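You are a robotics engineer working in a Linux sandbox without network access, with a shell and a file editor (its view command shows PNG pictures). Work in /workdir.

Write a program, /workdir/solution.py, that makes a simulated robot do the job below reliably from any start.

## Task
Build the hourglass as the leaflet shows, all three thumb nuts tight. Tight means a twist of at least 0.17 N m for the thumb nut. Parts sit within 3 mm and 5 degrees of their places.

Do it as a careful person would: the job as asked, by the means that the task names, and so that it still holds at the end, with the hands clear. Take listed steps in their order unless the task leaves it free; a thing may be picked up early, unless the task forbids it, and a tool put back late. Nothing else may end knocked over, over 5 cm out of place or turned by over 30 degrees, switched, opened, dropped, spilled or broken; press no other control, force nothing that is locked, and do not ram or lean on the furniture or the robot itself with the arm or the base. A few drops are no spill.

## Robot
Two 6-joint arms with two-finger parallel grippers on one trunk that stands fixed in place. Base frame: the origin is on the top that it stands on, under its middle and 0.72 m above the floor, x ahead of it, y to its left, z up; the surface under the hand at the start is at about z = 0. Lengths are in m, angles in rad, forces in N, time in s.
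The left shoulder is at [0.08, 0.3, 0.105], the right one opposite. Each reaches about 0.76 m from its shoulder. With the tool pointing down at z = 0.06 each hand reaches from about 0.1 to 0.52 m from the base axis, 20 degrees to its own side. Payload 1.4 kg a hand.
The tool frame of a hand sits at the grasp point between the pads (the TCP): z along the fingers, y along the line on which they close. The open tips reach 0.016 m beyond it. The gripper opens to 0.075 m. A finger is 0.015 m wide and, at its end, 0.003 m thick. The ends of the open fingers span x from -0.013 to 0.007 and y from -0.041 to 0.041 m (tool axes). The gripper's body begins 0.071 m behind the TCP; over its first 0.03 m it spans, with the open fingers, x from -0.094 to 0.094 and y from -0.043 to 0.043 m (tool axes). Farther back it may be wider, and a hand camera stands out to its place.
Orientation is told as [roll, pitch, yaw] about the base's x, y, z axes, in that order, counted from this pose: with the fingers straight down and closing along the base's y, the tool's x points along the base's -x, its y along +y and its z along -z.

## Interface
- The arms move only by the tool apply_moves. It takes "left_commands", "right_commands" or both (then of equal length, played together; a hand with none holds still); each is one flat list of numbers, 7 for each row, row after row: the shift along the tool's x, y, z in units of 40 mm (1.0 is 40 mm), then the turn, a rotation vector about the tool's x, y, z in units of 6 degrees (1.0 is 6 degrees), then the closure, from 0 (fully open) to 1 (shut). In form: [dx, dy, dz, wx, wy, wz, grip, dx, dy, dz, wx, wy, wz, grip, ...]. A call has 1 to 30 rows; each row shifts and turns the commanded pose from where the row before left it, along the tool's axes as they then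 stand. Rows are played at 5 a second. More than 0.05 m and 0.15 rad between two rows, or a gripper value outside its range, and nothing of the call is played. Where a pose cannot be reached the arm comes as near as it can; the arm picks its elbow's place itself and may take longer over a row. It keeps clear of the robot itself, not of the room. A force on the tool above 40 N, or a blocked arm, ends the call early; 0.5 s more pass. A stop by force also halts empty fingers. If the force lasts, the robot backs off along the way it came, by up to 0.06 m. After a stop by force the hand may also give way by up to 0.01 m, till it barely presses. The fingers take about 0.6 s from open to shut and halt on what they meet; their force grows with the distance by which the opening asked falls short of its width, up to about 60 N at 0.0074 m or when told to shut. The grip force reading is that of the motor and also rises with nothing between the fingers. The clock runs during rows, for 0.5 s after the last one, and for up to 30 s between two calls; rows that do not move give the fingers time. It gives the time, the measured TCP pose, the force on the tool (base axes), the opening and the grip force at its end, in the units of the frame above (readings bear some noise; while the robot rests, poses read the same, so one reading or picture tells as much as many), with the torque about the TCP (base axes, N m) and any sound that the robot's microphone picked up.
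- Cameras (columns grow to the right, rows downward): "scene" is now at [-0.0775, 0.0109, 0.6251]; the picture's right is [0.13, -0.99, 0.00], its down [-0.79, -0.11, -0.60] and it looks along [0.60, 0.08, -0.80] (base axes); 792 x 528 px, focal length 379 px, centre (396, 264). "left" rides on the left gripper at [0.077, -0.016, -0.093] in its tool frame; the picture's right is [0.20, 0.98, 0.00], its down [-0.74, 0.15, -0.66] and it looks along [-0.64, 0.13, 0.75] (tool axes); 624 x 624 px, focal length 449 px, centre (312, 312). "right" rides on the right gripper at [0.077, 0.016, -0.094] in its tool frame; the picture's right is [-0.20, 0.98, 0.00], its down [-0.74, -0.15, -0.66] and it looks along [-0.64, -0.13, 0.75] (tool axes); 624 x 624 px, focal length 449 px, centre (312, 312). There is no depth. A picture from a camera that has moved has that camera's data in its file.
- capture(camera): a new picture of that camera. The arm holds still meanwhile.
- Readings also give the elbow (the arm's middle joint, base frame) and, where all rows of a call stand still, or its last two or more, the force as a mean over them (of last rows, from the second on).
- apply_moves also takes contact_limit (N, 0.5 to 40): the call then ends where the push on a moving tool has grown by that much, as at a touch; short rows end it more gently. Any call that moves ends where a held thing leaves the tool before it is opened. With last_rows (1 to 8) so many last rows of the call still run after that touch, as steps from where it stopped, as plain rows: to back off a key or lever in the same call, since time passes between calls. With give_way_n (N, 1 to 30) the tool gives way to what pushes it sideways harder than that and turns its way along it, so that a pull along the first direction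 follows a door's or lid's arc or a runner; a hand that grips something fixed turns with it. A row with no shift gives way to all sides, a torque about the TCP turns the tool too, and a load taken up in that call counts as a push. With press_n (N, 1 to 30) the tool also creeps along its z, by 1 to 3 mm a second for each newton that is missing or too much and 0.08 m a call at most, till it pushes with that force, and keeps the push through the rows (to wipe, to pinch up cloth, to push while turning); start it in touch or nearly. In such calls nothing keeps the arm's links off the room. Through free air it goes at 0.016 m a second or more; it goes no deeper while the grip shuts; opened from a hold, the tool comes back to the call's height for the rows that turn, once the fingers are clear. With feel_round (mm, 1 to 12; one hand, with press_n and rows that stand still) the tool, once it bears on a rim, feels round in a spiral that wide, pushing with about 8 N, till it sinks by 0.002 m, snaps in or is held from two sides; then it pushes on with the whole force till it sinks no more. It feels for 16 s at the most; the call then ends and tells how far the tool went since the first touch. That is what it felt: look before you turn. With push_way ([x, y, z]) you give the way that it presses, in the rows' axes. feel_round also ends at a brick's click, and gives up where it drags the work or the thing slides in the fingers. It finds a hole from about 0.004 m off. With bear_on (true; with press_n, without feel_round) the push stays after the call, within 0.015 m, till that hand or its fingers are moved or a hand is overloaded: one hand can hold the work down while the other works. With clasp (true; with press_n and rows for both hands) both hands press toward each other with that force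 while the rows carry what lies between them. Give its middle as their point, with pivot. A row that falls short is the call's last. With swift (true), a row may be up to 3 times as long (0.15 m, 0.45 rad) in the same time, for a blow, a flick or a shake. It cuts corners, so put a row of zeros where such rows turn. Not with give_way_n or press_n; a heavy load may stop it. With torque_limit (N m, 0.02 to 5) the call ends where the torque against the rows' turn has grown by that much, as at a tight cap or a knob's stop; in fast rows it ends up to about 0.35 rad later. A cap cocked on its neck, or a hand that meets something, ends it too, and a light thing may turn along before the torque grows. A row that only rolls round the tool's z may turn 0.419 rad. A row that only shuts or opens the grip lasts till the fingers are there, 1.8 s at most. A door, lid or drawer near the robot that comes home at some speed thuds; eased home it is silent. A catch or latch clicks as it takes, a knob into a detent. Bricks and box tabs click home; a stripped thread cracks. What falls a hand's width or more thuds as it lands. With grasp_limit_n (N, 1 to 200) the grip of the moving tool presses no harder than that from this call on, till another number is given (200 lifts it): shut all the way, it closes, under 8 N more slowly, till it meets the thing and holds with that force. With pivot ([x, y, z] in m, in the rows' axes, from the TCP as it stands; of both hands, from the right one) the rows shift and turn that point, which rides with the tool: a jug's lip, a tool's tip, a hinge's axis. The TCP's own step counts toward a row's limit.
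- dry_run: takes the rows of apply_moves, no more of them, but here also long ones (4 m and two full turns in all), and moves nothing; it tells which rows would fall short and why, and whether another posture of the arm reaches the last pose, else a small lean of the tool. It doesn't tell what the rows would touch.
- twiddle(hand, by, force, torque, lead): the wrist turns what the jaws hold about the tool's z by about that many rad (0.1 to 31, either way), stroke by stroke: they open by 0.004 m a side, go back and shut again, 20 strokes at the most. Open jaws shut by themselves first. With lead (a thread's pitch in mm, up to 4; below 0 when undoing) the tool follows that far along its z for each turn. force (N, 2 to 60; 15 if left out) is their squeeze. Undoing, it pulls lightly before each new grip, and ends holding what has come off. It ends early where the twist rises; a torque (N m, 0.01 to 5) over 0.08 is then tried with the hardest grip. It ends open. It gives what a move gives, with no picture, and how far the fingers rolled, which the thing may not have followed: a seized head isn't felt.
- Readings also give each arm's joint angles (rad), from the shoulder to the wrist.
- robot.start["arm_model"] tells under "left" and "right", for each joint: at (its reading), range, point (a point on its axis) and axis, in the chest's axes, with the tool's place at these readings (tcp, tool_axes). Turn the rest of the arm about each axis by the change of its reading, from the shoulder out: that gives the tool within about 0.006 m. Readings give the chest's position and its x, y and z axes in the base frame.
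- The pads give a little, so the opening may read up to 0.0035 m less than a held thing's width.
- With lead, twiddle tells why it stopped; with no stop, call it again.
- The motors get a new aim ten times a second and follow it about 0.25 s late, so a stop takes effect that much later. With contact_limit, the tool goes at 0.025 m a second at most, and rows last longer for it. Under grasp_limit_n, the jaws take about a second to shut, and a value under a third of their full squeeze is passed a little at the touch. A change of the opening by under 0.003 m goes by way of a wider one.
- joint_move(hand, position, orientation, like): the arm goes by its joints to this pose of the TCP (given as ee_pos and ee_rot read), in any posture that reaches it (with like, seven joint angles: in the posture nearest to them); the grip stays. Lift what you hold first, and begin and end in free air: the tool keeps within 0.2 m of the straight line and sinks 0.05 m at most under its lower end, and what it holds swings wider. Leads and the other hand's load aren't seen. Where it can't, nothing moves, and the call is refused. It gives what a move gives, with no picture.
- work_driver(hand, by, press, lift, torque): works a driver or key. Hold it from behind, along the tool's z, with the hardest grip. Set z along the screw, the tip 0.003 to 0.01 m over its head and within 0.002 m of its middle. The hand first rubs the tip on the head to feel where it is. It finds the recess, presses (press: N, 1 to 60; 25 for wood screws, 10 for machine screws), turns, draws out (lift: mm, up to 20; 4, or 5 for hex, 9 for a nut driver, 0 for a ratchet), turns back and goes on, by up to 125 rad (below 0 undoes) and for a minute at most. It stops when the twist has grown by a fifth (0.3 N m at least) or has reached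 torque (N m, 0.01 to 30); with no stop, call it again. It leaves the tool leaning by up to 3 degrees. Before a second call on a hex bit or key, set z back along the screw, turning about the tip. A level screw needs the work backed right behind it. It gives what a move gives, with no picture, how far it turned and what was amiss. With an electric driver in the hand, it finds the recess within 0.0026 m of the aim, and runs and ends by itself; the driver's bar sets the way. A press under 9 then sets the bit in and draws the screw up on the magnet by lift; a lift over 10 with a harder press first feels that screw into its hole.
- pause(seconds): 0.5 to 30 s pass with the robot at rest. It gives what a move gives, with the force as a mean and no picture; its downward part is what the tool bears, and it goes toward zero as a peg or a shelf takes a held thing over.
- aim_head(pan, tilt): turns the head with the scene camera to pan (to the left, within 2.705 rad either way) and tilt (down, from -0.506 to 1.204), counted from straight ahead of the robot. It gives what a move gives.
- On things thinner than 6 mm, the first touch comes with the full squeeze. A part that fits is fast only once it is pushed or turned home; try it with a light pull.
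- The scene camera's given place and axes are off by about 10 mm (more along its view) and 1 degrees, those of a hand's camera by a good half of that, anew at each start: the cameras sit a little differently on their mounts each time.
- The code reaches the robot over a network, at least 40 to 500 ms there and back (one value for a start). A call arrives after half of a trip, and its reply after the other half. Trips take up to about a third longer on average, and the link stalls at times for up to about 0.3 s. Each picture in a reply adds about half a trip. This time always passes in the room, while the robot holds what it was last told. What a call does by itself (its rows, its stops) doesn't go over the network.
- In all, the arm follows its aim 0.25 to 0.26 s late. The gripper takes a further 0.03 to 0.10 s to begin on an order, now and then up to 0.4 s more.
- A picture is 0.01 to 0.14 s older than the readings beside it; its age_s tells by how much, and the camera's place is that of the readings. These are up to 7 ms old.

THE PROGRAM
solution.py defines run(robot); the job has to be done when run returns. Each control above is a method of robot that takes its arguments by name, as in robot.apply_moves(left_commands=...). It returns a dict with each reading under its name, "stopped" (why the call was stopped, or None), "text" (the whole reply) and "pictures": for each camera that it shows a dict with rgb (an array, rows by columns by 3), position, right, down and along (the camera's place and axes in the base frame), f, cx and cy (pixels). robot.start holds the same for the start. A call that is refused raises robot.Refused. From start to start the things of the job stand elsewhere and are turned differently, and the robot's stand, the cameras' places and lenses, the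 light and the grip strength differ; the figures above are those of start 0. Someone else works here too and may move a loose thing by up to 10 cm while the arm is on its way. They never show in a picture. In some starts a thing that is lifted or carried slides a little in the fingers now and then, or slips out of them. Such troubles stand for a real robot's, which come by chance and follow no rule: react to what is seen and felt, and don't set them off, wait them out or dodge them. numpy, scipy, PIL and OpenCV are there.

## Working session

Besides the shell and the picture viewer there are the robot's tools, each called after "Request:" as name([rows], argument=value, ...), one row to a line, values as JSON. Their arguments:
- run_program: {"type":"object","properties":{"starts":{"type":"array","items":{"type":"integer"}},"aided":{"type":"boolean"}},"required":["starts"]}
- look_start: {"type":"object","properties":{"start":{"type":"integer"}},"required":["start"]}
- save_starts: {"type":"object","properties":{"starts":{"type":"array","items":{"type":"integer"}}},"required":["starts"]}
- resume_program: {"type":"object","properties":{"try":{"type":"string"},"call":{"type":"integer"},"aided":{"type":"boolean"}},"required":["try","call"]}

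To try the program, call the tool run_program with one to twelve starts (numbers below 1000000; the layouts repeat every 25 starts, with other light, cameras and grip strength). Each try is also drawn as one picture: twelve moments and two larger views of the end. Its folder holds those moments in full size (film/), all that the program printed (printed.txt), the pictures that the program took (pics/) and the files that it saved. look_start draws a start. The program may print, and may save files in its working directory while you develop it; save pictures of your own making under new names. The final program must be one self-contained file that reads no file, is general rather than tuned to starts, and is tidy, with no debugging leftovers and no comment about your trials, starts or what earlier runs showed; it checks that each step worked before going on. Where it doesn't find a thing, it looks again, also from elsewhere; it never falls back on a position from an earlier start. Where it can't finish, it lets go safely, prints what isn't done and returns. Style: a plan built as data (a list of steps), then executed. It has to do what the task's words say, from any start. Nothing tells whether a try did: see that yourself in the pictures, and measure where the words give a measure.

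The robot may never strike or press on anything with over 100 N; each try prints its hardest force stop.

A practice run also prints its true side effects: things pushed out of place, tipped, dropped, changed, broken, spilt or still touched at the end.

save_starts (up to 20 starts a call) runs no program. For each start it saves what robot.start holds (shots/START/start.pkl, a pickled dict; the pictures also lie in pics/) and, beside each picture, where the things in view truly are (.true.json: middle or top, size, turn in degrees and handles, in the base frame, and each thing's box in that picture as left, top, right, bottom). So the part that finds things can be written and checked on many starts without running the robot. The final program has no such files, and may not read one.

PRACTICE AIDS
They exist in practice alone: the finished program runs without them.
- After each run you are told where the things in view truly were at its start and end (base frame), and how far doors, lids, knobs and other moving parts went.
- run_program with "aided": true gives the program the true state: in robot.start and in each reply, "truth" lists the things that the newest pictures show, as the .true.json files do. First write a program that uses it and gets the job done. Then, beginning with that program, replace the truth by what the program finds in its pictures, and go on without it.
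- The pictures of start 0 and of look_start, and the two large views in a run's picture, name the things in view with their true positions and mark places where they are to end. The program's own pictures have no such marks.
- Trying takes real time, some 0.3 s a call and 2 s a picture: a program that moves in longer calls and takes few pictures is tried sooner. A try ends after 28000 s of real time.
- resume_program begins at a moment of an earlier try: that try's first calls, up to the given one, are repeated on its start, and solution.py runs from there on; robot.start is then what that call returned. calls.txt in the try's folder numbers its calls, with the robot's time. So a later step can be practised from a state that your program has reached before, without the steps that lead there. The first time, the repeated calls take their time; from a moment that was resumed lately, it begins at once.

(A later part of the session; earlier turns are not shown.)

View /workdir/tmp/a.png

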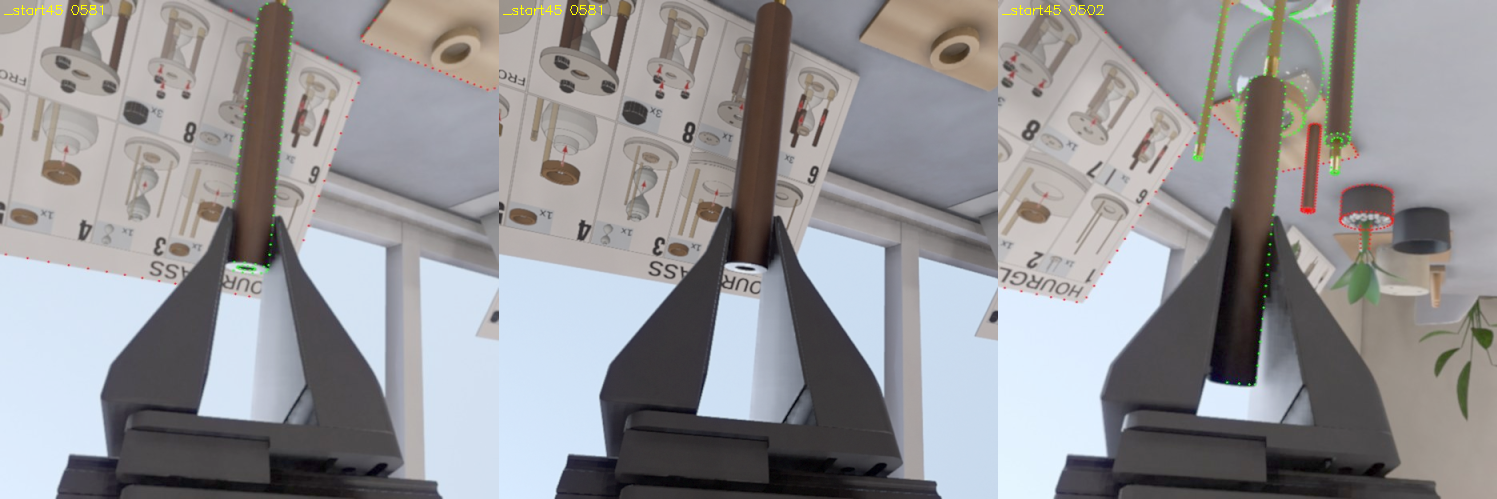

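```bash
cd /workdir; wc -l src/*; ls dev runs | head -80
```

```text
    37 src/00_head.py
   142 src/10_geometry.py
   249 src/20_shapes.py
    71 src/30_kinematics.py
   258 src/40_vision.py
   184 src/50_estimate.py
   151 src/60_arm.py
   318 src/70_world.py
   129 src/80_room.py
   211 src/82_motion.py
   294 src/85_grasp.py
   175 src/90_scout.py
   488 src/92_skills.py
    57 src/95_plan.py
  2764 total
dev:
__pycache__
bias.py
build.py
ck.py
dip.py
dips.py
draw.py
ed.py
ef.py
harness.py
kin.py
lagv.py
lay.py
mock.py
mocks.sh
mont.py
mv.py
prof.py
st.py
sv.py
t.sh
tr.py
whypick.py
xp.py
zoom.py

runs:
003_start0
004_start1
004_start4
004_start7
004_start8
005_start1
005_start9
006_start1
008_start1
008_start26
008_start9
009_start9
010_start1
010_start3
010_start9
011_start0
011_start1
011_start26
011_start9
012_start1
012_start10
012_start11
012_start13
012_start19
012_start23
012_start4
012_start5
013_start1
013_start5
013_start9
014_start7
014_start9
015_start27
015_start28
015_start29
015_start31
015_start37
015_start39
015_start42
015_start45
015_start47
```

```bash
cd /workdir; cat src/00_head.py src/10_geometry.py src/20_shapes.py
```

```text
"""Builds the hourglass of the leaflet with a two-armed robot.

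The program keeps one estimate (a Kalman filter) of the errors of the arms and
cameras and of the pose of every part. Each picture refines it by fitting the
outlines of the parts' models to the edges in the picture. Grasps and paths are
chosen against that estimate, and each step is checked by sight before the next
one begins. PLAN, at the end of the file, lists the steps.

Poses are 4x4 matrices. A twist is a shift and a rotation vector, six numbers.
"""
import contextlib
import itertools
import re
from dataclasses import dataclass

import cv2
import numpy as np
from scipy.spatial import ConvexHull

cv2.setNumThreads(1)

MM = 0.001
DEG = np.pi / 180
X, Y, Z = range(3)
UP = np.array([0.0, 0.0, 1.0])


class Trouble(Exception):
    """A step did not go as meant; it may be tried again."""


class Stopped(Trouble):
    """The robot ended a move early."""


class Barred(Trouble):
    """The robot can't take a posture that was planned."""
# ---------------------------------------------------------------- geometry

def norm(vectors):
    return np.sqrt(np.square(vectors).sum(-1))


def unit(vectors):
    return vectors / (norm(vectors)[..., None] + 1e-12)


def dot(a, b):
    return (a * b).sum(-1)


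def cross(a, b):
    return a[..., [1, 2, 0]] * b[..., [2, 0, 1]] - a[..., [2, 0, 1]] * b[..., [1, 2, 0]]


def wrap(angle, period=2 * np.pi):
    return (angle + period / 2) % period - period / 2


def turn(axis, angle):
    """Poses that turn about one coordinate axis."""
    angle = np.asarray(angle, float)
    pose = np.zeros(angle.shape + (4, 4)) + np.eye(4)
    i, j = (axis + 1) % 3, (axis + 2) % 3
    pose[..., i, i] = pose[..., j, j] = np.cos(angle)
    pose[..., j, i] = np.sin(angle)
    pose[..., i, j] = -np.sin(angle)
    return pose


def shift(x=0.0, y=0.0, z=0.0):
    """Poses that only shift."""
    pose = np.zeros(np.broadcast(x, y, z).shape + (4, 4)) + np.eye(4)
    pose[..., 0, 3], pose[..., 1, 3], pose[..., 2, 3] = x, y, z
    return pose


def inverse(pose):
    return np.linalg.inv(pose)


def carry(pose, points):
    """The points of a frame in the frame's parent."""
    return points @ np.swapaxes(pose[..., :3, :3], -1, -2) + pose[..., None, :3, 3]


def skew(vectors):
    return cross(np.eye(3), np.asarray(vectors)[..., None, :])


def rotation(vectors):
    angle = norm(vectors)[..., None, None]
    k = skew(unit(vectors))
    return np.eye(3) + np.sin(angle) * k + (1 - np.cos(angle)) * k @ k


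def rotation_vector(matrix):
    axis = np.array([matrix[2, 1] - matrix[1, 2], matrix[0, 2] - matrix[2, 0],
                     matrix[1, 0] - matrix[0, 1]]) / 2
    return unit(axis) * np.arctan2(norm(axis), (np.trace(matrix) - 1) / 2)


def nudge(pose, twists):
    """The pose shifted, and turned about its own origin, along its parent's axes."""
    twists = np.asarray(twists, float)
    moved = np.tile(pose, twists.shape[:-1] + (1, 1))
    moved[..., :3, :3] = rotation(twists[..., 3:]) @ pose[:3, :3]
    moved[..., :3, 3] += twists[..., :3]
    return moved


def twist_to(goal, pose):
    """The twist that nudges the pose onto the goal."""
    return np.r_[goal[:3, 3] - pose[:3, 3], rotation_vector(goal[:3, :3] @ pose[:3, :3].T)]


def twist_about(point):
    """Maps a twist about the base's origin to the same motion about the point."""
    matrix = np.eye(6)
    matrix[:3, 3:] = -skew(point)
    return matrix


def twist_axes(pose):
    """Maps a twist in the pose's axes to its parent's axes."""
    return np.kron(np.eye(2), pose[:3, :3])


def lean(pose):
    """The angle between the pose's z axis and the vertical."""
    return np.arccos(np.clip(pose[..., 2, 2], -1, 1))


def heading(vector):
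    return np.arctan2(vector[..., 1], vector[..., 0])


def circle(count):
    angles = np.arange(count) * 2 * np.pi / count
    return np.c_[np.cos(angles), np.sin(angles), np.zeros(count)]


COMPASS = unit(np.array([way for way in itertools.product((-1, 0, 1), repeat=3) if any(way)]))


class Solid:
    """The convex hull of some points."""

    def __init__(self, corners):
        self.corners = np.array(corners, float)
        planes = np.unique(ConvexHull(self.corners).equations.round(7), axis=0)
        self.normals, self.offsets = planes[:, :3], planes[:, 3]
        self.sides = np.vstack([self.normals, COMPASS])
        self.extents = (self.corners @ self.sides.T).max(0)
        self.centre = (self.corners.max(0) + self.corners.min(0)) / 2
        self.radius = norm(self.corners - self.centre).max()

    @classmethod
    def box(cls, xs, ys, zs):
        return cls(list(itertools.product(xs, ys, zs)))

    @classmethod
    def prism(cls, rings, at=(0, 0), sides=8):
        """Encloses a round body given by (radius, height) rings."""
        rim = circle(sides) / np.cos(np.pi / sides)
        return cls(np.vstack([rim * radius + [*at, z] for radius, z in rings]))

    def distance(self, points):
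        """A lower bound of the distance to the points; negative inside."""
        return (points @ self.sides.T - self.extents).max(-1)

    def crosses(self, eye, points, margin):
        """Which of the lines from the eye to the points pass through it."""
        height = self.normals @ eye + self.offsets - margin
        slope = (points - eye) @ self.normals.T
        where = -height / np.where(abs(slope) < 1e-9, 1e-9, slope)
        enter = np.where(slope <= -1e-9, where, 0).max(1)
        leave = np.where(slope > -1e-9, where, 1).min(1)
        return np.maximum(enter, 0) < np.minimum(leave, 1)
# ------------------------------------------------------------------ shapes
# A part's frame lies in the middle of its underside, with z along its axis.

FOOT_HEIGHT = 18 * MM
RECESS_FLOOR, BULB_LEVEL = 13 * MM, 14 * MM
ROD_TOP = 184 * MM
RODS = 51 * MM * circle(3)[:, :2]
COLUMN_LEVEL, TOP_LEVEL, NUT_LEVEL = 43 * MM, 161 * MM, 173 * MM
NUT_START = 179 * MM   # where a nut rests before its thread takes
UPPER_RING_LEVEL = 155 * MM
BOARD_HEIGHT = 8 * MM

# Colours against the table's, as (warmth, greenness, lightness): mean, spread.
TINTS = {
    "brass": ((0.95, 0.21, -0.5), (0.40, 0.08, 0.7)),
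    "cork": ((0.58, 0.03, -0.25), (0.15, 0.05, 0.5)),
    "walnut": ((0.62, -0.04, -1.1), (0.22, 0.06, 0.45)),
    "black": ((0.12, 0.0, -1.7), (0.22, 0.08, 0.55)),
    "marble": ((0.01, 0.0, 0.3), (0.08, 0.04, 0.25)),
    "wood": ((0.42, 0.02, -0.05), (0.13, 0.04, 0.45)),
    "paper": ((0.16, 0.01, 0.15), (0.08, 0.04, 0.35)),
    "leaf": ((0.25, 0.45, -0.7), (0.35, 0.2, 0.7)),
    "sand": ((0.0, 0.0, -0.55), (0.12, 0.04, 0.3)),
}


class Shape:
    """What a kind of thing looks like and how much room it takes."""

    def __init__(self, name, height, radius, tint, spacing, mass=0.0):
        self.name, self.height, self.radius = name, height, radius
        self.tint, self.spacing, self.mass = tint, spacing, mass
        self.edges = np.zeros((0, 4, 3))  # point, tangent, normals of the two faces
        self.crisp = np.zeros(0, bool)    # which edges show against the shape itself
        self.glass = None                 # the (radius, z) profile of a body of glass
        self.flanks = np.zeros((0, 6))    # axis x, y, radius, z, normal's radial and z part
        self.skin = np.zeros((0, 2, 3))   # point and normal where it shows its tint
        self.balls = np.zeros((0, 4))     # centre and radius
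        self.solids = []

    def lathe(self, profile, at=(0, 0), tinted=True, spacing=None):
        """Adds a round surface. The (radius, z) profile in mm runs out, up and in."""
        spacing = spacing or self.spacing
        profile = np.array(profile, float) * MM
        steps = np.diff(profile, axis=0)
        normals = unit(steps[:, ::-1] * [1, -1])
        for start, step, normal in zip(profile, steps, normals):
            count = max(1, round(norm(step) / spacing))
            rings = start + step * (np.arange(count)[:, None] + 0.5) / count
            if normal[0] > 0.05:
                flanks = [[*at, *ring, *normal] for ring in rings]
                self.flanks = np.vstack([self.flanks, flanks])
            if tinted and normal[0] > -0.5:
                for radius, z in rings[count // 4::2]:
                    out = circle(8)
                    skin = np.stack([out * radius + [*at, z], out * normal[0] + UP * normal[1]], 1)
                    self.skin = np.vstack([self.skin, skin])
        for (radius, z), before, after in zip(profile[1:], normals, normals[1:]):
            bend = before[0] * after[1] - before[1] * after[0]
            if bend > 0.1:
                if min(before[0], after[0]) < -0.5:
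                    before = after = max(before, after, key=lambda normal: normal[0])
                self.rim(radius, z, before, after, at, spacing, bend > 0.8)
        return self

    def add_edges(self, edges, crisp=True):
        self.edges = np.vstack([self.edges, edges])
        self.crisp = np.r_[self.crisp, np.full(len(edges), crisp)]
        return self

    def rim(self, radius, z, before, after, at, spacing, crisp=True):
        out = circle(max(10, round(2 * np.pi * radius / spacing)))
        faces = [out * normal[0] + UP * normal[1] for normal in (before, after)]
        return self.add_edges(np.stack([out * radius + [*at, z], cross(UP, out), *faces], 1), crisp)

    def line(self, start, end, face, other_face):
        count = max(1, round(norm(end - start) / self.spacing))
        edges = [[start + (end - start) * (i + 0.5) / count, unit(end - start), face, other_face]
                 for i in range(count)]
        return self.add_edges(edges)

    def sheet(self, corner, across, along):
        """Adds a flat rectangle whose front is the side of across x along."""
        front = unit(cross(across, along))
        corners = corner + np.array([0 * across, across, across + along, along])
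        for start, end in zip(corners, np.roll(corners, -1, 0)):
            self.line(start, end, front, -unit(cross(front, end - start)))
        spots = itertools.product(np.linspace(0.06, 0.94, 5), repeat=2)
        self.skin = np.array([[corner + a * across + b * along, front] for a, b in spots])
        self.solids.append(Solid(np.vstack([corners, corners - 2 * MM * front])))
        return self

    def add_balls(self, centres, radius):
        centres = np.reshape(centres, (-1, 3))
        self.balls = np.vstack([self.balls, np.c_[centres, np.full(len(centres), radius)]])
        return self

    def pillar(self, radius, low, high, at=(0, 0)):
        """Takes up the room of an upright cylinder."""
        self.solids.append(Solid.prism([(radius, low), (radius, high)], at,
                                       16 if radius > 0.03 else 8))
        size = min(radius, (high - low) / 2)
        if size > 0.7 * radius:
            count = int((high - low) / max(radius, 5 * MM)) + 1
            heights = np.linspace(low + 0.7 * size, high - 0.7 * size, count)
            return self.add_balls([[*at, z] for z in heights], radius)
        for ring in np.arange(radius - size, 0.01, -3 * size):
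            self.add_balls(circle(int(4.5 * ring / size)) * ring + [*at, low + size], size)
        return self

    def outline(self, eye):
        """Points of the outline seen from the eye, with the normals that lie across it.

        The third result marks the points that border on the background.
        """
        points, tangents, faces = self.edges[:, 0], self.edges[:, 1], self.edges[:, 2:]
        rays = unit(eye - points)
        facing = dot(faces, rays[:, None])
        across = unit(cross(rays, tangents))
        across *= np.where(dot(across, faces.sum(1)) < 0, -1, 1)[:, None]
        border = facing.min(1) < 0
        shown = np.where(self.crisp, facing.max(1) > 0.12, border & (facing.max(1) > 0))

        axis, (radius, z, outward, upward) = self.flanks[:, :2], self.flanks[:, 2:].T
        away = eye[:2] - axis
        cosine = (radius - upward / outward * (eye[2] - z)) / (norm(away) + 1e-9)
        grazed = np.tile(abs(cosine) < 0.97, 2)
        half = np.arccos(np.clip(cosine, -1, 1))
        angles = (heading(away) + np.array([half, -half])).reshape(2, -1, 1)
        out = np.concatenate([np.cos(angles), np.sin(angles), 0 * angles], -1)
        limbs = (out * radius[:, None] + np.c_[axis, z]).reshape(-1, 3)
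        normals = (out * outward[:, None] + UP * upward[:, None]).reshape(-1, 3)
        points = np.vstack([points[shown], limbs[grazed]])
        kept = slice(None) if self.glass is None else ~self.against_glass(eye, points)
        return (points[kept], np.vstack([across[shown], normals[grazed]])[kept],
                np.r_[border[shown], np.ones(grazed.sum(), bool)][kept])

    def against_glass(self, eye, points):
        """Which points have the glass body in front of or behind them."""
        spots = points + np.linspace(-0.12, 0.12, 41)[:, None, None] * unit(eye - points)
        radii = np.interp(spots[..., 2], *self.glass.T[::-1], left=0, right=0)
        return (norm(spots[..., :2]) < radii - 0.5 * MM).any(0)

    def patches(self, eye):
        """Points that show the tint to the eye."""
        points, normals = self.skin[:, 0], self.skin[:, 1]
        points = points[dot(normals, unit(eye - points)) > 0.45]
        return points[::1 + len(points) // 30]


def tube(name, radius, bore, height, tint, spacing, mass):
    shape = Shape(name, height * MM, radius * MM, tint, spacing * MM, mass)
    shape.lathe([(bore, 1), (bore, 0), (radius, 0), (radius, height), (bore, height),
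                 (bore, height - 1)])
    return shape.pillar(radius * MM, 0, height * MM)


def make_foot():
    shape = Shape("marble foot", ROD_TOP, 67 * MM, "brass", 7 * MM, 0.9)
    shape.lathe([(67, 0), (67, 18), (21, 18), (21, 13)], tinted=False)
    shape.pillar(67 * MM, 0, FOOT_HEIGHT)
    for rod in RODS:
        shape.lathe([(2.5, 20), (2.5, 184), (0, 184)], rod)
        shape.pillar(2.5 * MM, FOOT_HEIGHT, ROD_TOP, rod)
    return shape


def make_top():
    shape = Shape("marble top", 12 * MM, 67 * MM, "brass", 6 * MM, 0.45)
    shape.lathe([(60, 0), (67, 0), (67, 12), (15.5, 12), (15.5, 10)], tinted=False)
    for rod in RODS:
        shape.lathe([(5.7, 12), (3.5, 12)], rod)
        shape.rim(5.7 * MM, 12 * MM, (0, 1), (0, 1), rod, 3 * MM)
    return shape.pillar(67 * MM, 0, 12 * MM)


def make_cork():
    shape = Shape("cork ring", 12 * MM, 20 * MM, "cork", 4 * MM, 0.003)
    shape.lathe([(13, 0), (19.1, 0), (20.1, 1), (20.1, 11), (19.1, 12), (13, 12)])
    shape.crisp |= abs(shape.edges[:, 0, 2] - 6 * MM) > 5.5 * MM
    for z, up in ((1, -1), (11, 1)):
        shape.rim(13 * MM, z * MM, (0, up), (0, up), (0, 0), shape.spacing)
    return shape.pillar(20 * MM, 0, 12 * MM)


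def make_bulb():
    half = [(0, 0), (10.5, 0), (12, 1.2), (12, 11.1), (23.4, 14.1), (27.7, 21.3), (28.2, 34.3),
            (23.7, 47), (9.4, 65.3), (3.2, 72.2)]
    profile = half + [(radius, 152 - z) for radius, z in half[::-1]]
    shape = Shape("glass bulb", 152 * MM, 27.5 * MM, "sand", 4 * MM, 0.15).lathe(profile)
    shape.glass = np.array(profile) * MM
    shape.skin = shape.skin[abs(shape.skin[:, 0, 2] - 28 * MM) < 14 * MM]
    for flip, base in ((1, 0), (-1, shape.height)):
        shape.solids.append(Solid.prism([(r * MM, base + flip * z * MM) for r, z in half[4:]]))
        for radius, z in ((12, 7), (27.5, 33), (20, 47), (10, 63)):
            shape.add_balls([0, 0, base + flip * z * MM], radius * MM)
    return shape


def make_nut():
    shape = Shape("thumb nut", 18 * MM, 12.2 * MM, "black", 2.5 * MM, 0.01)
    shape.lathe([(4, 0), (12.2, 0), (12.2, 11.5), (10.5, 14), (7.5, 16.3), (4, 17.6), (0, 18)])
    return shape.pillar(12.2 * MM, 0, 18 * MM)


def make_leaflet():
    """It faces along its y axis; its frame lies under the middle of its lower edge."""
    across, along = np.array([-0.42, 0, 0]), np.array([0, -0.153, 0.263])
    shape = Shape("leaflet", 0.265, 0.21, "paper", 20 * MM).sheet(-across / 2, across, along)
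    behind = -10 * MM * unit(cross(across, along))
    spots = itertools.product(np.linspace(-0.48, 0.48, 21), np.linspace(0.03, 0.97, 14))
    return shape.add_balls([a * across + b * along + behind for a, b in spots], 12 * MM)


def make_board():
    shape = Shape("parts board", BOARD_HEIGHT, 0.11, "wood", 10 * MM)
    shape.sheet(np.array([-0.09, -0.07, BOARD_HEIGHT]), np.array([0.18, 0, 0]),
                np.array([0, 0.14, 0]))
    spots = itertools.product(np.linspace(-0.085, 0.085, 13), np.linspace(-0.065, 0.065, 10), [0])
    return shape.add_balls(list(spots), 2 * MM)


def make_plant():
    shape = Shape("plant", 0.21, 0.07, "leaf", 8 * MM)
    shape.lathe([(20, 0), (45, 0), (45, 50), (41, 50)], tinted=False).lathe([(9, 55), (7, 105)])
    crown = [[out * 8 * MM + z * UP, out] for out in circle(8) for z in (0.15, 0.17)]
    shape.skin = np.vstack([shape.skin, crown])
    shape.pillar(45 * MM, 0, 50 * MM)
    return shape.add_balls([0, 0, 0.09], 0.03).add_balls([0, 0, 0.15], 0.075)


def make_fingertips():
    """The edges that a hand's camera sees of its own open fingers, in the tool's frame."""
    shape = Shape("fingertips", 16 * MM, 40 * MM, "black", 1.2 * MM)
    front = unit(np.array([1.0, 0, -1]))
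    for side in (1, -1):
        for ends in (((4.5, 37.5, 14.55), (-4.5, 37.5, 14.25)),
                     ((-10.7, 37.5, 8), (-19.9, 37.5, -3)), ((6.6, 40.2, 13), (6.6, 43.3, -4))):
            shape.line(*np.array(ends) * [MM, side * MM, MM], front, front)
    return shape


FOOT, TOP, CORK, BULB, NUT = make_foot(), make_top(), make_cork(), make_bulb(), make_nut()
COLLAR = tube("brass collar", 9.8, 3.3, 25, "brass", 2.5, 0.06)
COLUMN = tube("walnut column", 8, 3.3, 118, "walnut", 4, 0.015)
LEAFLET, BOARD, PLANT = make_leaflet(), make_board(), make_plant()
OPEN_FINGERS = make_fingertips()
DISC = Shape("marble disc", 15 * MM, 67 * MM, "marble", 9 * MM).lathe(
    [(67, 14), (67, 15), (19, 15), (19, 14)])
```

```bash
cd /workdir; cat src/92_skills.py src/95_plan.py
```

```text
# ------------------------------------------------------------------ skills

LINE_UP_GAP = 4 * MM
# Where to aim when a part has not gone on, along and across the camera's view.
SECOND_TRIES = np.array([(0, 0), (1, 0), (-1, 0), (2, 0), (-2, 0), (0.5, 1), (0.5, -1), (-1, 1),
                         (-1, -1), (3, 0), (-3, 0), (2, 1), (2, -1)]) * MM


@dataclass
class Turning:
    """How a nut is turned: the fingers' squeeze, their pace, and the twist that stops them."""
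    force: float
    pace: float
    torque: float


RUN_DOWN, TIGHTEN = Turning(20, GENTLE, 0.22), Turning(45, 4 * MM, 0.26)


class Builder:
    """The skills that the steps of the plan call on."""

    def __init__(self, robot):
        self.world = World(robot)
        self.movers = {side: Mover(self.world, arm) for side, arm in self.world.arms.items()}
        self.scout = Scout(self.world, self.movers)
        self.grip = None

    def holder(self):
        return next((mover for mover in self.movers.values() if mover.arm.held), None)

    def lift_hands(self, _):
        self.scout.lift_hands()

    def survey(self, _):
        self.scout.survey()

    # Taking hold

    def fetch(self, seat):
        """Ends with a part in a hand, held so that it can be fitted; gives that hand's mover."""
        for _ in range(5):
            mover = self.holder() or self.pick_up(seat)
            if self.grip.fits and np.isfinite(self.landing(mover, seat).cost):
                return mover
            self.grip.penalty += self.grip.fits
            places = Places(self.world, mover.arm.held)
            self.set_down(mover, places, places.onward(seat)[1])
        raise Trouble(f"the {seat.shape.name} can't be brought into a grip that serves")

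    def spare_parts(self, shape):
        """The parts to choose from; one that lies amiss on the foot comes before all others."""
        world = self.world
        if not world.loose(shape):
            self.scout.search(shape)
        return [part for part in world.loose(shape) if part.parent is world.foot] or world.loose(shape)

    def pick_up(self, seat):
        world, parts = self.world, self.spare_parts(seat.shape)
        for margin, by_table in itertools.product((SCENERY_MARGIN, 0.0), (False, True)):
            with world.keeping_from_scenery(margin):
                pick = choose_pick(world, parts, seat, by_table)
                if np.isfinite(pick.cost):
                    mover = self.movers[pick.arm.side]
                    self.take(mover, pick.part, pick.grip, pick.approach)
                    return mover
        place, eyes = parts[0].middle, []
        for _ in range(2):
            self.scout.view(self.scout.nearest(place), place, 0.25, parts[0], eyes)
            self.scout.comb(SEARCH_ORDER)
        raise Trouble(f"no {seat.shape.name} can be taken as it lies")

    def take(self, mover, part, grip, approach):
        world, arm = self.world, mover.arm
        self.scout.ready(mover)
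        if not part.found:
            raise Trouble(f"the {part.shape.name} was not where it had been seen")
        mover.travel(approach.postures[0], grip.opening)
        tool = turn(Z, approach.spin) @ grip.tool
        for height in (18 * MM, 0.0):
            self.sight(mover, part)
            room = Room(world, arm, grip.opening, touched=[part])
            way = shift(z=np.linspace(height + 20 * MM, 0, 4)) @ part.pose @ tool
            postures, spare = arm.solve(way)
            if (spare.min() < 0 or room.clearance(postures).min() < -2 * MM
                    or norm((way[0, :3, 3] - arm.pose[:3, 3])[:2]) > 15 * MM):
                raise Trouble(f"the {part.shape.name} lies otherwise than it seemed")
            goal = shift(z=height) @ part.pose @ tool
            mover.glide(shift(z=1.5 * MM) @ goal, GENTLE if height else SLOW)
            mover.settle(goal, goal[:3, 3], tolerance(2.5, 2 + height / 4, 5, 8))
        world.look(arm.side, [part])
        goal = part.pose @ tool
        mover.settle(goal, goal[:3, 3], tolerance(1.6, 1.2, 4, 6))
        mover.shut(grip.force)
        if abs(arm.gap - grip.width) > 5 * MM:
            mover.open_to(grip.opening)
            part.loosen(3 * part.leeway())
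            raise Trouble(f"the fingers did not close on the {part.shape.name}")
        lift = 40 * MM
        if part.parent is world.foot and part.shape in (COLLAR, COLUMN, TOP):
            lift = ROD_TOP + 12 * MM - part.local[2, 3]
        self.note_hold(arm, part, inverse(tool))
        self.grip = grip
        mover.glide(shift(z=lift) @ arm.pose, GENTLE / 2)
        self.check_hold(mover)

    @staticmethod
    def note_hold(arm, part, meant):
        """The jaws have centred the part between them and squared it to their pads."""
        part.attach(arm)
        part.loosen(part.leeway() * [0.5, 12, 0.5, 4, 0.7, 4])
        square = np.r_[0, 0, 0, unit(cross(part.local[:3, 2], np.eye(3)[Y]))]
        centred = twist_about(PAD - part.local[:3, 3])[Y]
        part.measure(arm, meant, np.outer(square, square) / DEG ** 2
                     + np.outer(centred, centred) / (0.5 * MM) ** 2)
        arm.held = part

    def sight(self, mover, part):
        """Makes sure with the hand's camera that a loose part is still there."""
        world = self.world
        world.look(mover.arm.side)
        if not world.sees(part) and not part.misses:
            back = mover.arm.joints
            self.scout.view(mover, part.middle, 0.25, part)
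            mover.travel(back)
        if not world.sees(part):
            place = part.middle
            world.forget(part)
            self.scout.comb([part.shape], [part.shape], around=place)
            if not part.found:
                mover.withdraw()
                self.scout.search(part.shape, place)
            raise Trouble(f"the {part.shape.name} was not where it had been seen")
        self.scout.comb(SEARCH_ORDER)

    def has_slipped(self, arm):
        return arm.held and arm.gap < self.grip.width / 2 + 2 * MM

    def check_hold(self, mover, others=None):
        """Makes sure that the part is still in the fingers, and sees how it sits in them."""
        arm, part = mover.arm, mover.arm.held
        if self.has_slipped(arm):
            raise Trouble(f"the {part.shape.name} has slipped out of the fingers")
        part.loosen(0.1 * part.leeway())
        self.world.look(arm.side, others and [*others, part])

    def set_down(self, mover, places, onward=0.0):
        """Puts the held part on the table, at the place from which it is best to go on."""
        world, arm, part = self.world, mover.arm, mover.arm.held
        costs = places.reaching(arm, part.local, self.grip.opening) + np.reshape(onward, (-1, 1))
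        if np.isinf(costs.min(initial=np.inf)):
            raise Trouble(f"there is no place to set the {part.shape.name} down")
        place = places.poses[np.unravel_index(costs.argmin(), costs.shape)]
        mover.travel(arm.solve(shift(z=HOVER) @ place @ inverse(part.local))[0])
        for height in (10 * MM, 0.0):
            self.check_hold(mover)
            goal = shift(z=height) @ place @ inverse(part.local)
            mover.glide(shift(z=2 * MM) @ goal, GENTLE / 2)
            mover.settle(goal, place[:3, 3], tolerance(6, 1 + height / 4, 2, 20))
        mover.open_to(self.grip.opening)
        arm.held = None
        place[:2, 3] = part.pose[:2, 3]
        part.put(world.base, place, doubt(4, 0.3, 0.3, 6))
        mover.withdraw()
        self.scout.view(mover, part.middle, 0.25, part)
        self.sight(mover, part)

    # Putting in place

    def place_of(self, seat):
        """The seat's pose, in line with the part that it mates with."""
        pose = self.world.foot.pose @ seat.pose
        for mate in self.world.assembly():
            if mate.shape is seat.mate:
                pose[:2, 3] = (mate.pose @ shift(z=mate.shape.height))[:2, 3]
        return pose

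    def landing(self, mover, seat):
        arm, part = mover.arm, mover.arm.held
        return cheapest(seat_approaches(self.world, arm, part, part.local, arm.gap + 8 * MM, seat,
                                        seat_spins(part.shape), -0.02))

    def bring(self, mover, seat):
        """Carries the held part to the seat and lowers it there."""
        world, part = self.world, mover.arm.held
        approach, foot_was = self.landing(mover, seat), world.foot.pose
        mover.travel(approach.postures[0])
        self.check_hold(mover)
        if not world.sees(world.foot):
            self.scout.glance(world.foot.middle)
        if world.foot.misses or norm((world.foot.pose - foot_was)[:3, 3]) > 8 * MM:
            self.scout.comb([FOOT])
            raise Trouble("the foot is not where it had been seen")

        def tools(way, place):
            shifts = shift(*world.foot.pose[:3, :3] @ np.reshape(way, (-1, 3)).T)
            return shifts @ place @ turn(Z, approach.spin) @ inverse(part.local)

        over = seat.entry + LINE_UP_GAP
        before = approach.way[approach.way[:, 2] > over + 3 * MM]
        mover.glide(tools(np.vstack([before, UP * (over + MM)]), self.place_of(seat)), GENTLE / 2)
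        if seat.entry:
            self.enter(mover, seat, approach.spin)
        end = approach.way[-1] + UP * MM
        for lift in () if seat.shape is NUT else (0.0, 4 * MM, 4 * MM):
            place = world.foot.pose @ seat.pose
            if seat.entry and not seat.slides:
                goal = tools(UP * (self.height_over(part, seat) + lift), place)[0]
                mover.settle(goal, part.pose[:3, 3], tolerance(0.7, 2, 2, 1 + 20 * bool(seat.mate)))
            if self.height_over(part, seat) > end[2] + 1.5 * MM:
                mover.glide(tools(end, place), GENTLE / 2, free=False)
            if seat.shape is not TOP:
                break
            self.check_hold(mover, world.assembly())
            if self.height_over(part, seat) < 6 * MM:
                break

    def height_over(self, part, seat):
        return (part.pose - self.place_of(seat))[2, 3]

    def enter(self, mover, seat, spin):
        """Lines the part up over its rod or hole and dips it, until it goes on."""
        arm, part = mover.arm, mover.arm.held

        def sink(depth, pace):
            """Lowers it by the shoulder alone; gives how far it is below the entry."""
            way = self.height_over(part, seat) - seat.entry + depth
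            mover.follow(arm.joints + [[0, way / fall, 0, 0, 0, 0]], pace, free=False)
            return seat.entry - self.height_over(part, seat)

        enough = 3.5 * MM if seat.shape is NUT else 6 * MM
        for aside in SECOND_TRIES:
            fall = self.line_up(mover, seat, spin, aside)
            for depth, least in np.array([(6, 1.0), (10, 3.0), (13, 6.0)]) * MM:
                sunk = sink(depth, SLOW / 2)
                LOG('dip', aside, depth, sunk, mover.lag())
                if sunk > enough and self.is_on(mover, seat, enough - 1.5 * MM):
                    return
                if not least < sunk < enough:
                    break
            sink(-LINE_UP_GAP - 2 * MM, SLOW)
        raise Trouble(f"the {part.shape.name} doesn't go on")

    def is_on(self, mover, seat, depth):
        """Looks whether the held part has gone on so deep, and not slid in the fingers or past."""
        self.check_hold(mover, self.world.assembly())
        off = (mover.arm.held.pose - self.place_of(seat))[:3, 3]
        LOG('is_on', off * 1000, (seat.entry - off[2]) * 1000)
        return off[2] < seat.entry - depth and norm(off[:2]) < 5 * MM

    def line_up(self, mover, seat, spin, aside):
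        """Puts the part on the arc by which the shoulder alone will lower it into place.

        Gives how far it falls for each radian of the shoulder.
        """
        world, arm, part = self.world, mover.arm, mover.arm.held
        for tries_left in reversed(range(5)):
            self.check_hold(mover, world.assembly())
            mouth = shift(z=seat.entry) @ self.place_of(seat) @ turn(Z, spin)
            arc = (twist_about(mouth[:3, 3]) @ arm.twists)[:3, 1]
            view = unit((mouth - arm.camera.pose)[:3, 3] * [1, 1, 0])
            goal = shift(*arc / arc[2] * LINE_UP_GAP + aside @ [view, cross(UP, view)]) @ mouth
            along_arc = np.eye(6)
            along_arc[:2, 2] = -arc[:2] / arc[2]
            scale = tolerance(0.4, 2.5, 4, 0.5 if part.shape is TOP else 15) @ along_arc
            if not tries_left or norm(scale @ twist_to(goal, part.pose)) < 1.3:
                return -arc[2]
            if lean(inverse(goal) @ part.pose) > 3 * DEG:
                mover.glide(shift(z=2 * MM) @ goal @ inverse(part.local), SLOW)
            mover.settle(goal @ inverse(part.local), goal[:3, 3], scale)

    def release(self, mover, seat):
        """Lets the part go where it is; it should come to rest on the seat."""
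        world, part = self.world, mover.arm.held
        mover.open_to(min(self.grip.width + 12 * MM, self.grip.opening))
        self.suppose_seated(mover.arm, seat)
        mover.withdraw()
        return part

    def suppose_seated(self, arm, seat):
        """The part has left the hand over the seat."""
        part, foot = arm.held, self.world.foot
        was, arm.held = part.pose_in(foot), None
        rest = turn(Z, heading(was[:3, 0]))
        rest[:3, 3] = *was[:2, 3], NUT_START if seat.shape is NUT else seat.pose[2, 3]
        if seat.shape in (COLLAR, COLUMN, NUT):
            rest[:2, 3] = seat.pose[:2, 3]
        part.put(foot, rest, doubt(1.2, 1.5, 1.2, 1))

    def locate(self, part, seat=None):
        """Looks at a part on the foot; from elsewhere too, unless it is seen on its seat."""
        world, mover = self.world, self.scout.nearest(part.middle)
        eyes, seen = [mover.arm.camera.pose[:3, 3]], False
        world.look(mover.arm.side)
        for tries_left in reversed(range(4)):
            seen |= world.sees(part)
            if seen and (seat is None or self.sits(part, seat)):
                return
            if tries_left:
                self.scout.view(mover, part.middle, 0.2, part, eyes)
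        if seen:
            raise Trouble(f"the {part.shape.name} doesn't sit right")
        place = part.middle
        world.forget(part)
        self.scout.search(part.shape, place)
        raise Trouble(f"the {part.shape.name} has not stayed in its place")

    @staticmethod
    def sits(part, seat):
        off = twist_to(part.local, seat.pose)
        slack = NUT_START - NUT_LEVEL if part.shape is NUT else 0
        return (norm(off[:2]) < 2.8 * MM and -2.5 * MM < off[2] < 2.5 * MM + slack
                and lean(part.local) < 4 * DEG)

    def occupant(self, seat):
        """The part that is thought to be on the seat, if any."""
        return next((part for part in self.world.all_of(seat.shape)
                     if part.found and part.parent is self.world.foot and self.sits(part, seat)), None)

    def fit(self, seat):
        """Fetches a part, puts it on its seat and checks it there."""
        part = self.occupant(seat)
        if part is None:
            mover = self.fetch(seat)
            self.bring(mover, seat)
            part = self.release(mover, seat)
        self.locate(part, seat)
        part.fitted = True
        return part

    # The cork ring in the recess

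    def slide_in(self, seat):
        """Sets a cork ring down on the foot and slides it into the recess.

        The hand is too wide to hold the ring over the recess, between the rods.
        """
        world = self.world
        ring = next((cork for cork in world.loose(CORK) if cork.parent is world.foot), None)
        if ring is None:
            gap = min((in_gap(rod) for rod in RODS), key=self.cost_of_gap)
            mover = self.fetch(gap)
            self.bring(mover, gap)
            ring = self.release(mover, gap)
        for _ in range(8):
            self.locate(ring)
            if self.sits(ring, seat):
                ring.fitted = True
                return
            self.push(ring, self.place_of(seat)[:3, 3])
        raise Trouble("the cork ring doesn't drop into the recess")

    def cost_of_gap(self, gap):
        """How hard it is to set a cork ring down in this gap and to push it on from there."""
        world, mover = self.world, self.holder()
        cost = min(pushes(world, arm, world.foot, self.place_of(gap)[:3, 3], world.foot.middle)[0]
                   for arm in world.arms.values())
        if mover:
            return cost + min(self.landing(mover, gap).cost, 50)
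        return cost + min(choose_pick(world, self.spare_parts(CORK), gap).cost, 50)

    def push(self, ring, goal):
        """Pushes a ring on the foot a stretch toward the goal."""
        world, start = self.world, ring.pose[:3, 3]
        options = {mover: pushes(world, mover.arm, ring, start, goal)
                   for mover in self.movers.values()}
        mover = min(options, key=lambda mover: options[mover][0])
        cost, tool = options[mover]
        if np.isinf(cost):
            raise Trouble("the fingers can't get behind the cork ring")
        self.scout.ready(mover)
        arm, way, left = mover.arm, unit((goal - start) * [1, 1, 0]), norm((goal - start)[:2])
        length = left + 4 * MM if left < 20 * MM else min(left - 12 * MM, 21 * MM)
        behind = shift(*-4 * MM * way) @ tool
        off = twist_to(behind, arm.pose)
        if norm(off[:3]) > 15 * MM or norm(off[3:]) > 0.15:
            mover.withdraw()
            above = shift(*-10 * MM * way + 18 * MM * UP) @ behind
            mover.travel(arm.solve(above)[0], 0.0)
            world.look(arm.side)
        mover.glide(shift(z=MM) @ behind, SLOW)
        mover.settle(behind, behind[:3, 3], tolerance(1.0, 1.0, 4, 4))
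        mover.glide(shift(*length * way) @ tool, SLOW / 2)
        moved = np.clip(dot((arm.pose - tool)[:3, 3], way), 0, left)
        rest = shift(*moved * way) @ ring.pose
        rest[2, 3] = RECESS_FLOOR + 2 * MM if left - moved < 4 * MM else FOOT_HEIGHT
        ring.put(world.foot, inverse(world.foot.pose) @ shift(*rest[:3, 3]),
                 doubt(2.5, 2.5, 4) if left - moved < 8 * MM else doubt(2.5, 0.3, 0.3))
        mover.glide(shift(*-4 * MM * way) @ arm.pose, SLOW)

    # The thumb nuts

    def screw_on(self, seat):
        """Sets a thumb nut on its rod and turns it down to the top."""
        nut = self.fit(seat)
        for stopped_after in self.strokes(nut, seat, RUN_DOWN, turns=8):
            if nut.local[2, 3] < NUT_LEVEL + (MM if stopped_after is None else 2 * MM):
                break
        self.scout.at_work.withdraw()
        self.locate(nut, seat)
        if nut.local[2, 3] > NUT_LEVEL + 3 * MM:
            raise Trouble("the thumb nut doesn't run down its thread")

    def tighten(self, seat):
        """Turns a nut with a hard grip until it twice in a row resists the twist at once."""
        nut, firm = self.fit(seat), 0
        for stopped_after in self.strokes(nut, seat, TIGHTEN, turns=4):
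            firm = firm + 1 if stopped_after is not None and stopped_after < 25 * DEG else 0
            if firm == 2:
                self.scout.at_work.withdraw()
                return self.locate(nut, seat)
        raise Trouble("the thumb nut doesn't come tight")

    def strokes(self, nut, seat, turning, turns):
        """Turns a nut clockwise, with a new hold for each stroke.

        Yields the angle at which the twist has ended each stroke, or None if it has not.
        """
        world = self.world
        arm, grip, spins = choose_stroke(world, nut)
        mover = self.movers[arm.side]
        self.scout.ready(mover)

        def tools(spins, lift=0.0):
            place = (world.foot.pose @ seat.pose)[:2, 3]
            return shift(*place, max(nut.pose[2, 3], NUT_LEVEL) + lift) @ turn(Z, spins) @ grip.tool

        def turned():
            return wrap(spins[0] - heading(arm.pose[:3, 1]) + np.pi / 2 - 2) + 2

        postures, spare = arm.solve(tools(spins, 30 * MM))
        mover.travel(postures[(spare + 0.1 * spins).argmax()], grip.opening)
        for _ in range(int(turns * 2 * np.pi / (spins[0] - spins[-1]))):
            mover.glide(tools(spins[0] - np.linspace(turned(), 0, 12)[1:], 4 * MM), FAST)
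            nut.loosen(doubt(0.1, 0.4, 0.2))
            world.look(arm.side, [world.foot, world.top, nut])
            mover.glide(tools(spins[0]), SLOW)
            mover.settle(tools(spins[0]), nut.middle, tolerance(1.2, 1.2, 4, 8))
            mover.shut(turning.force)
            before, stopped_after = turned(), None
            try:
                if abs(arm.gap - grip.width) > 4 * MM:
                    raise Trouble("the fingers did not close on the thumb nut")
                mover.glide(tools(spins[1:], -0.5 * MM), turning.pace, free=False,
                            torque_limit=turning.torque)
            except Stopped as stop:
                if "torque" in str(stop):
                    stopped_after = turned() - before
                elif "left the tool" not in str(stop):
                    raise
            finally:
                LOG('stroke', nut.local[2, 3], np.degrees(turned() - before), stopped_after is not None, mover.lag(), np.array(mover.reading[arm.side + "_ft_torque"]), np.array(mover.reading[arm.side + "_wrist_force"]), arm.gap)
                mover.open_to(grip.opening)
            yield stopped_after

    # When something has gone wrong

    def recover(self, seat):
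        """Gets the hands out of the way, and finds what has slipped from them or been moved."""
        world, lost = self.world, None
        for mover in self.movers.values():
            arm, part = mover.arm, mover.arm.held
            over_seat = part and world.foot.found and norm(
                (part.pose - self.place_of(seat))[:2, 3]) < 4 * MM
            if self.has_slipped(arm) and over_seat:
                self.suppose_seated(arm, seat)
            elif self.has_slipped(arm):
                arm.held, lost = None, (part.shape, part.middle)
                world.forget(part)
            elif over_seat and self.height_over(part, seat) < seat.entry + 10 * MM:
                rise = seat.entry + 12 * MM - self.height_over(part, seat)
                mover.glide(shift(z=rise) @ arm.pose, SLOW, free=False)
            if mover not in self.scout.parked:
                mover.withdraw()
        if lost:
            self.scout.search(*lost)
        if self.scout.calibrated and not world.foot.found:
            self.scout.search(FOOT)

    def let_go(self):
        """Sets down what is held and folds the arms away."""
        mover = self.holder()
        if mover:
            with contextlib.suppress(Trouble):
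                self.set_down(mover, Places(self.world, mover.arm.held))
        for mover in self.movers.values():
            with contextlib.suppress(Trouble):
                self.scout.park(mover)
# -------------------------------------------------------------------- plan

TRIES = 9


@dataclass
class Step:
    title: str
    skill: object
    seat: Seat = None


def for_each_rod(title, skill, shape, level):
    return [Step(f"{title} {rod + 1}", skill, on_rod(shape, rod, level)) for rod in range(3)]


PLAN = [
    Step("lift the hands clear", Builder.lift_hands),
    Step("find the parts", Builder.survey),
    Step("lay a cork ring in the foot's recess", Builder.slide_in,
         between_rods(CORK, RECESS_FLOOR, 5 * MM)),
    Step("stand the bulb in the ring", Builder.fit,
         between_rods(BULB, BULB_LEVEL, 11 * MM, mate=CORK)),
    Step("put the other cork ring on the bulb", Builder.fit,
         from_above(CORK, 0, 0, UPPER_RING_LEVEL, 10 * MM, mate=BULB)),
    *for_each_rod("put a collar on rod", Builder.fit, COLLAR, FOOT_HEIGHT),
    *for_each_rod("put a column on rod", Builder.fit, COLUMN, COLUMN_LEVEL),
    Step("put the marble top on", Builder.fit,
         from_above(TOP, 0, 0, TOP_LEVEL, ROD_TOP - TOP_LEVEL)),
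    *for_each_rod("screw a thumb nut onto rod", Builder.screw_on, NUT, NUT_LEVEL),
    *for_each_rod("tighten the thumb nut on rod", Builder.tighten, NUT, NUT_LEVEL),
]


def attempt(builder, step):
    """Does the step, again after a trouble; raises the last trouble if no try works."""
    for tries_left in reversed(range(TRIES)):
        try:
            return step.skill(builder, step.seat)
        except Trouble as trouble:
            if not tries_left:
                raise
            print(f"  {trouble}; trying again")
            with contextlib.suppress(Trouble):
                builder.recover(step.seat)


def run(robot):
    builder, pending = Builder(robot), list(PLAN)
    try:
        while pending:
            attempt(builder, pending[0])
            pending.pop(0)
        print("The hourglass is built.")
    except (Trouble, robot.Refused) as trouble:
        print(f"Stopped: {trouble}. Not done: {'; '.join(step.title for step in pending)}.")
    builder.let_go()
```

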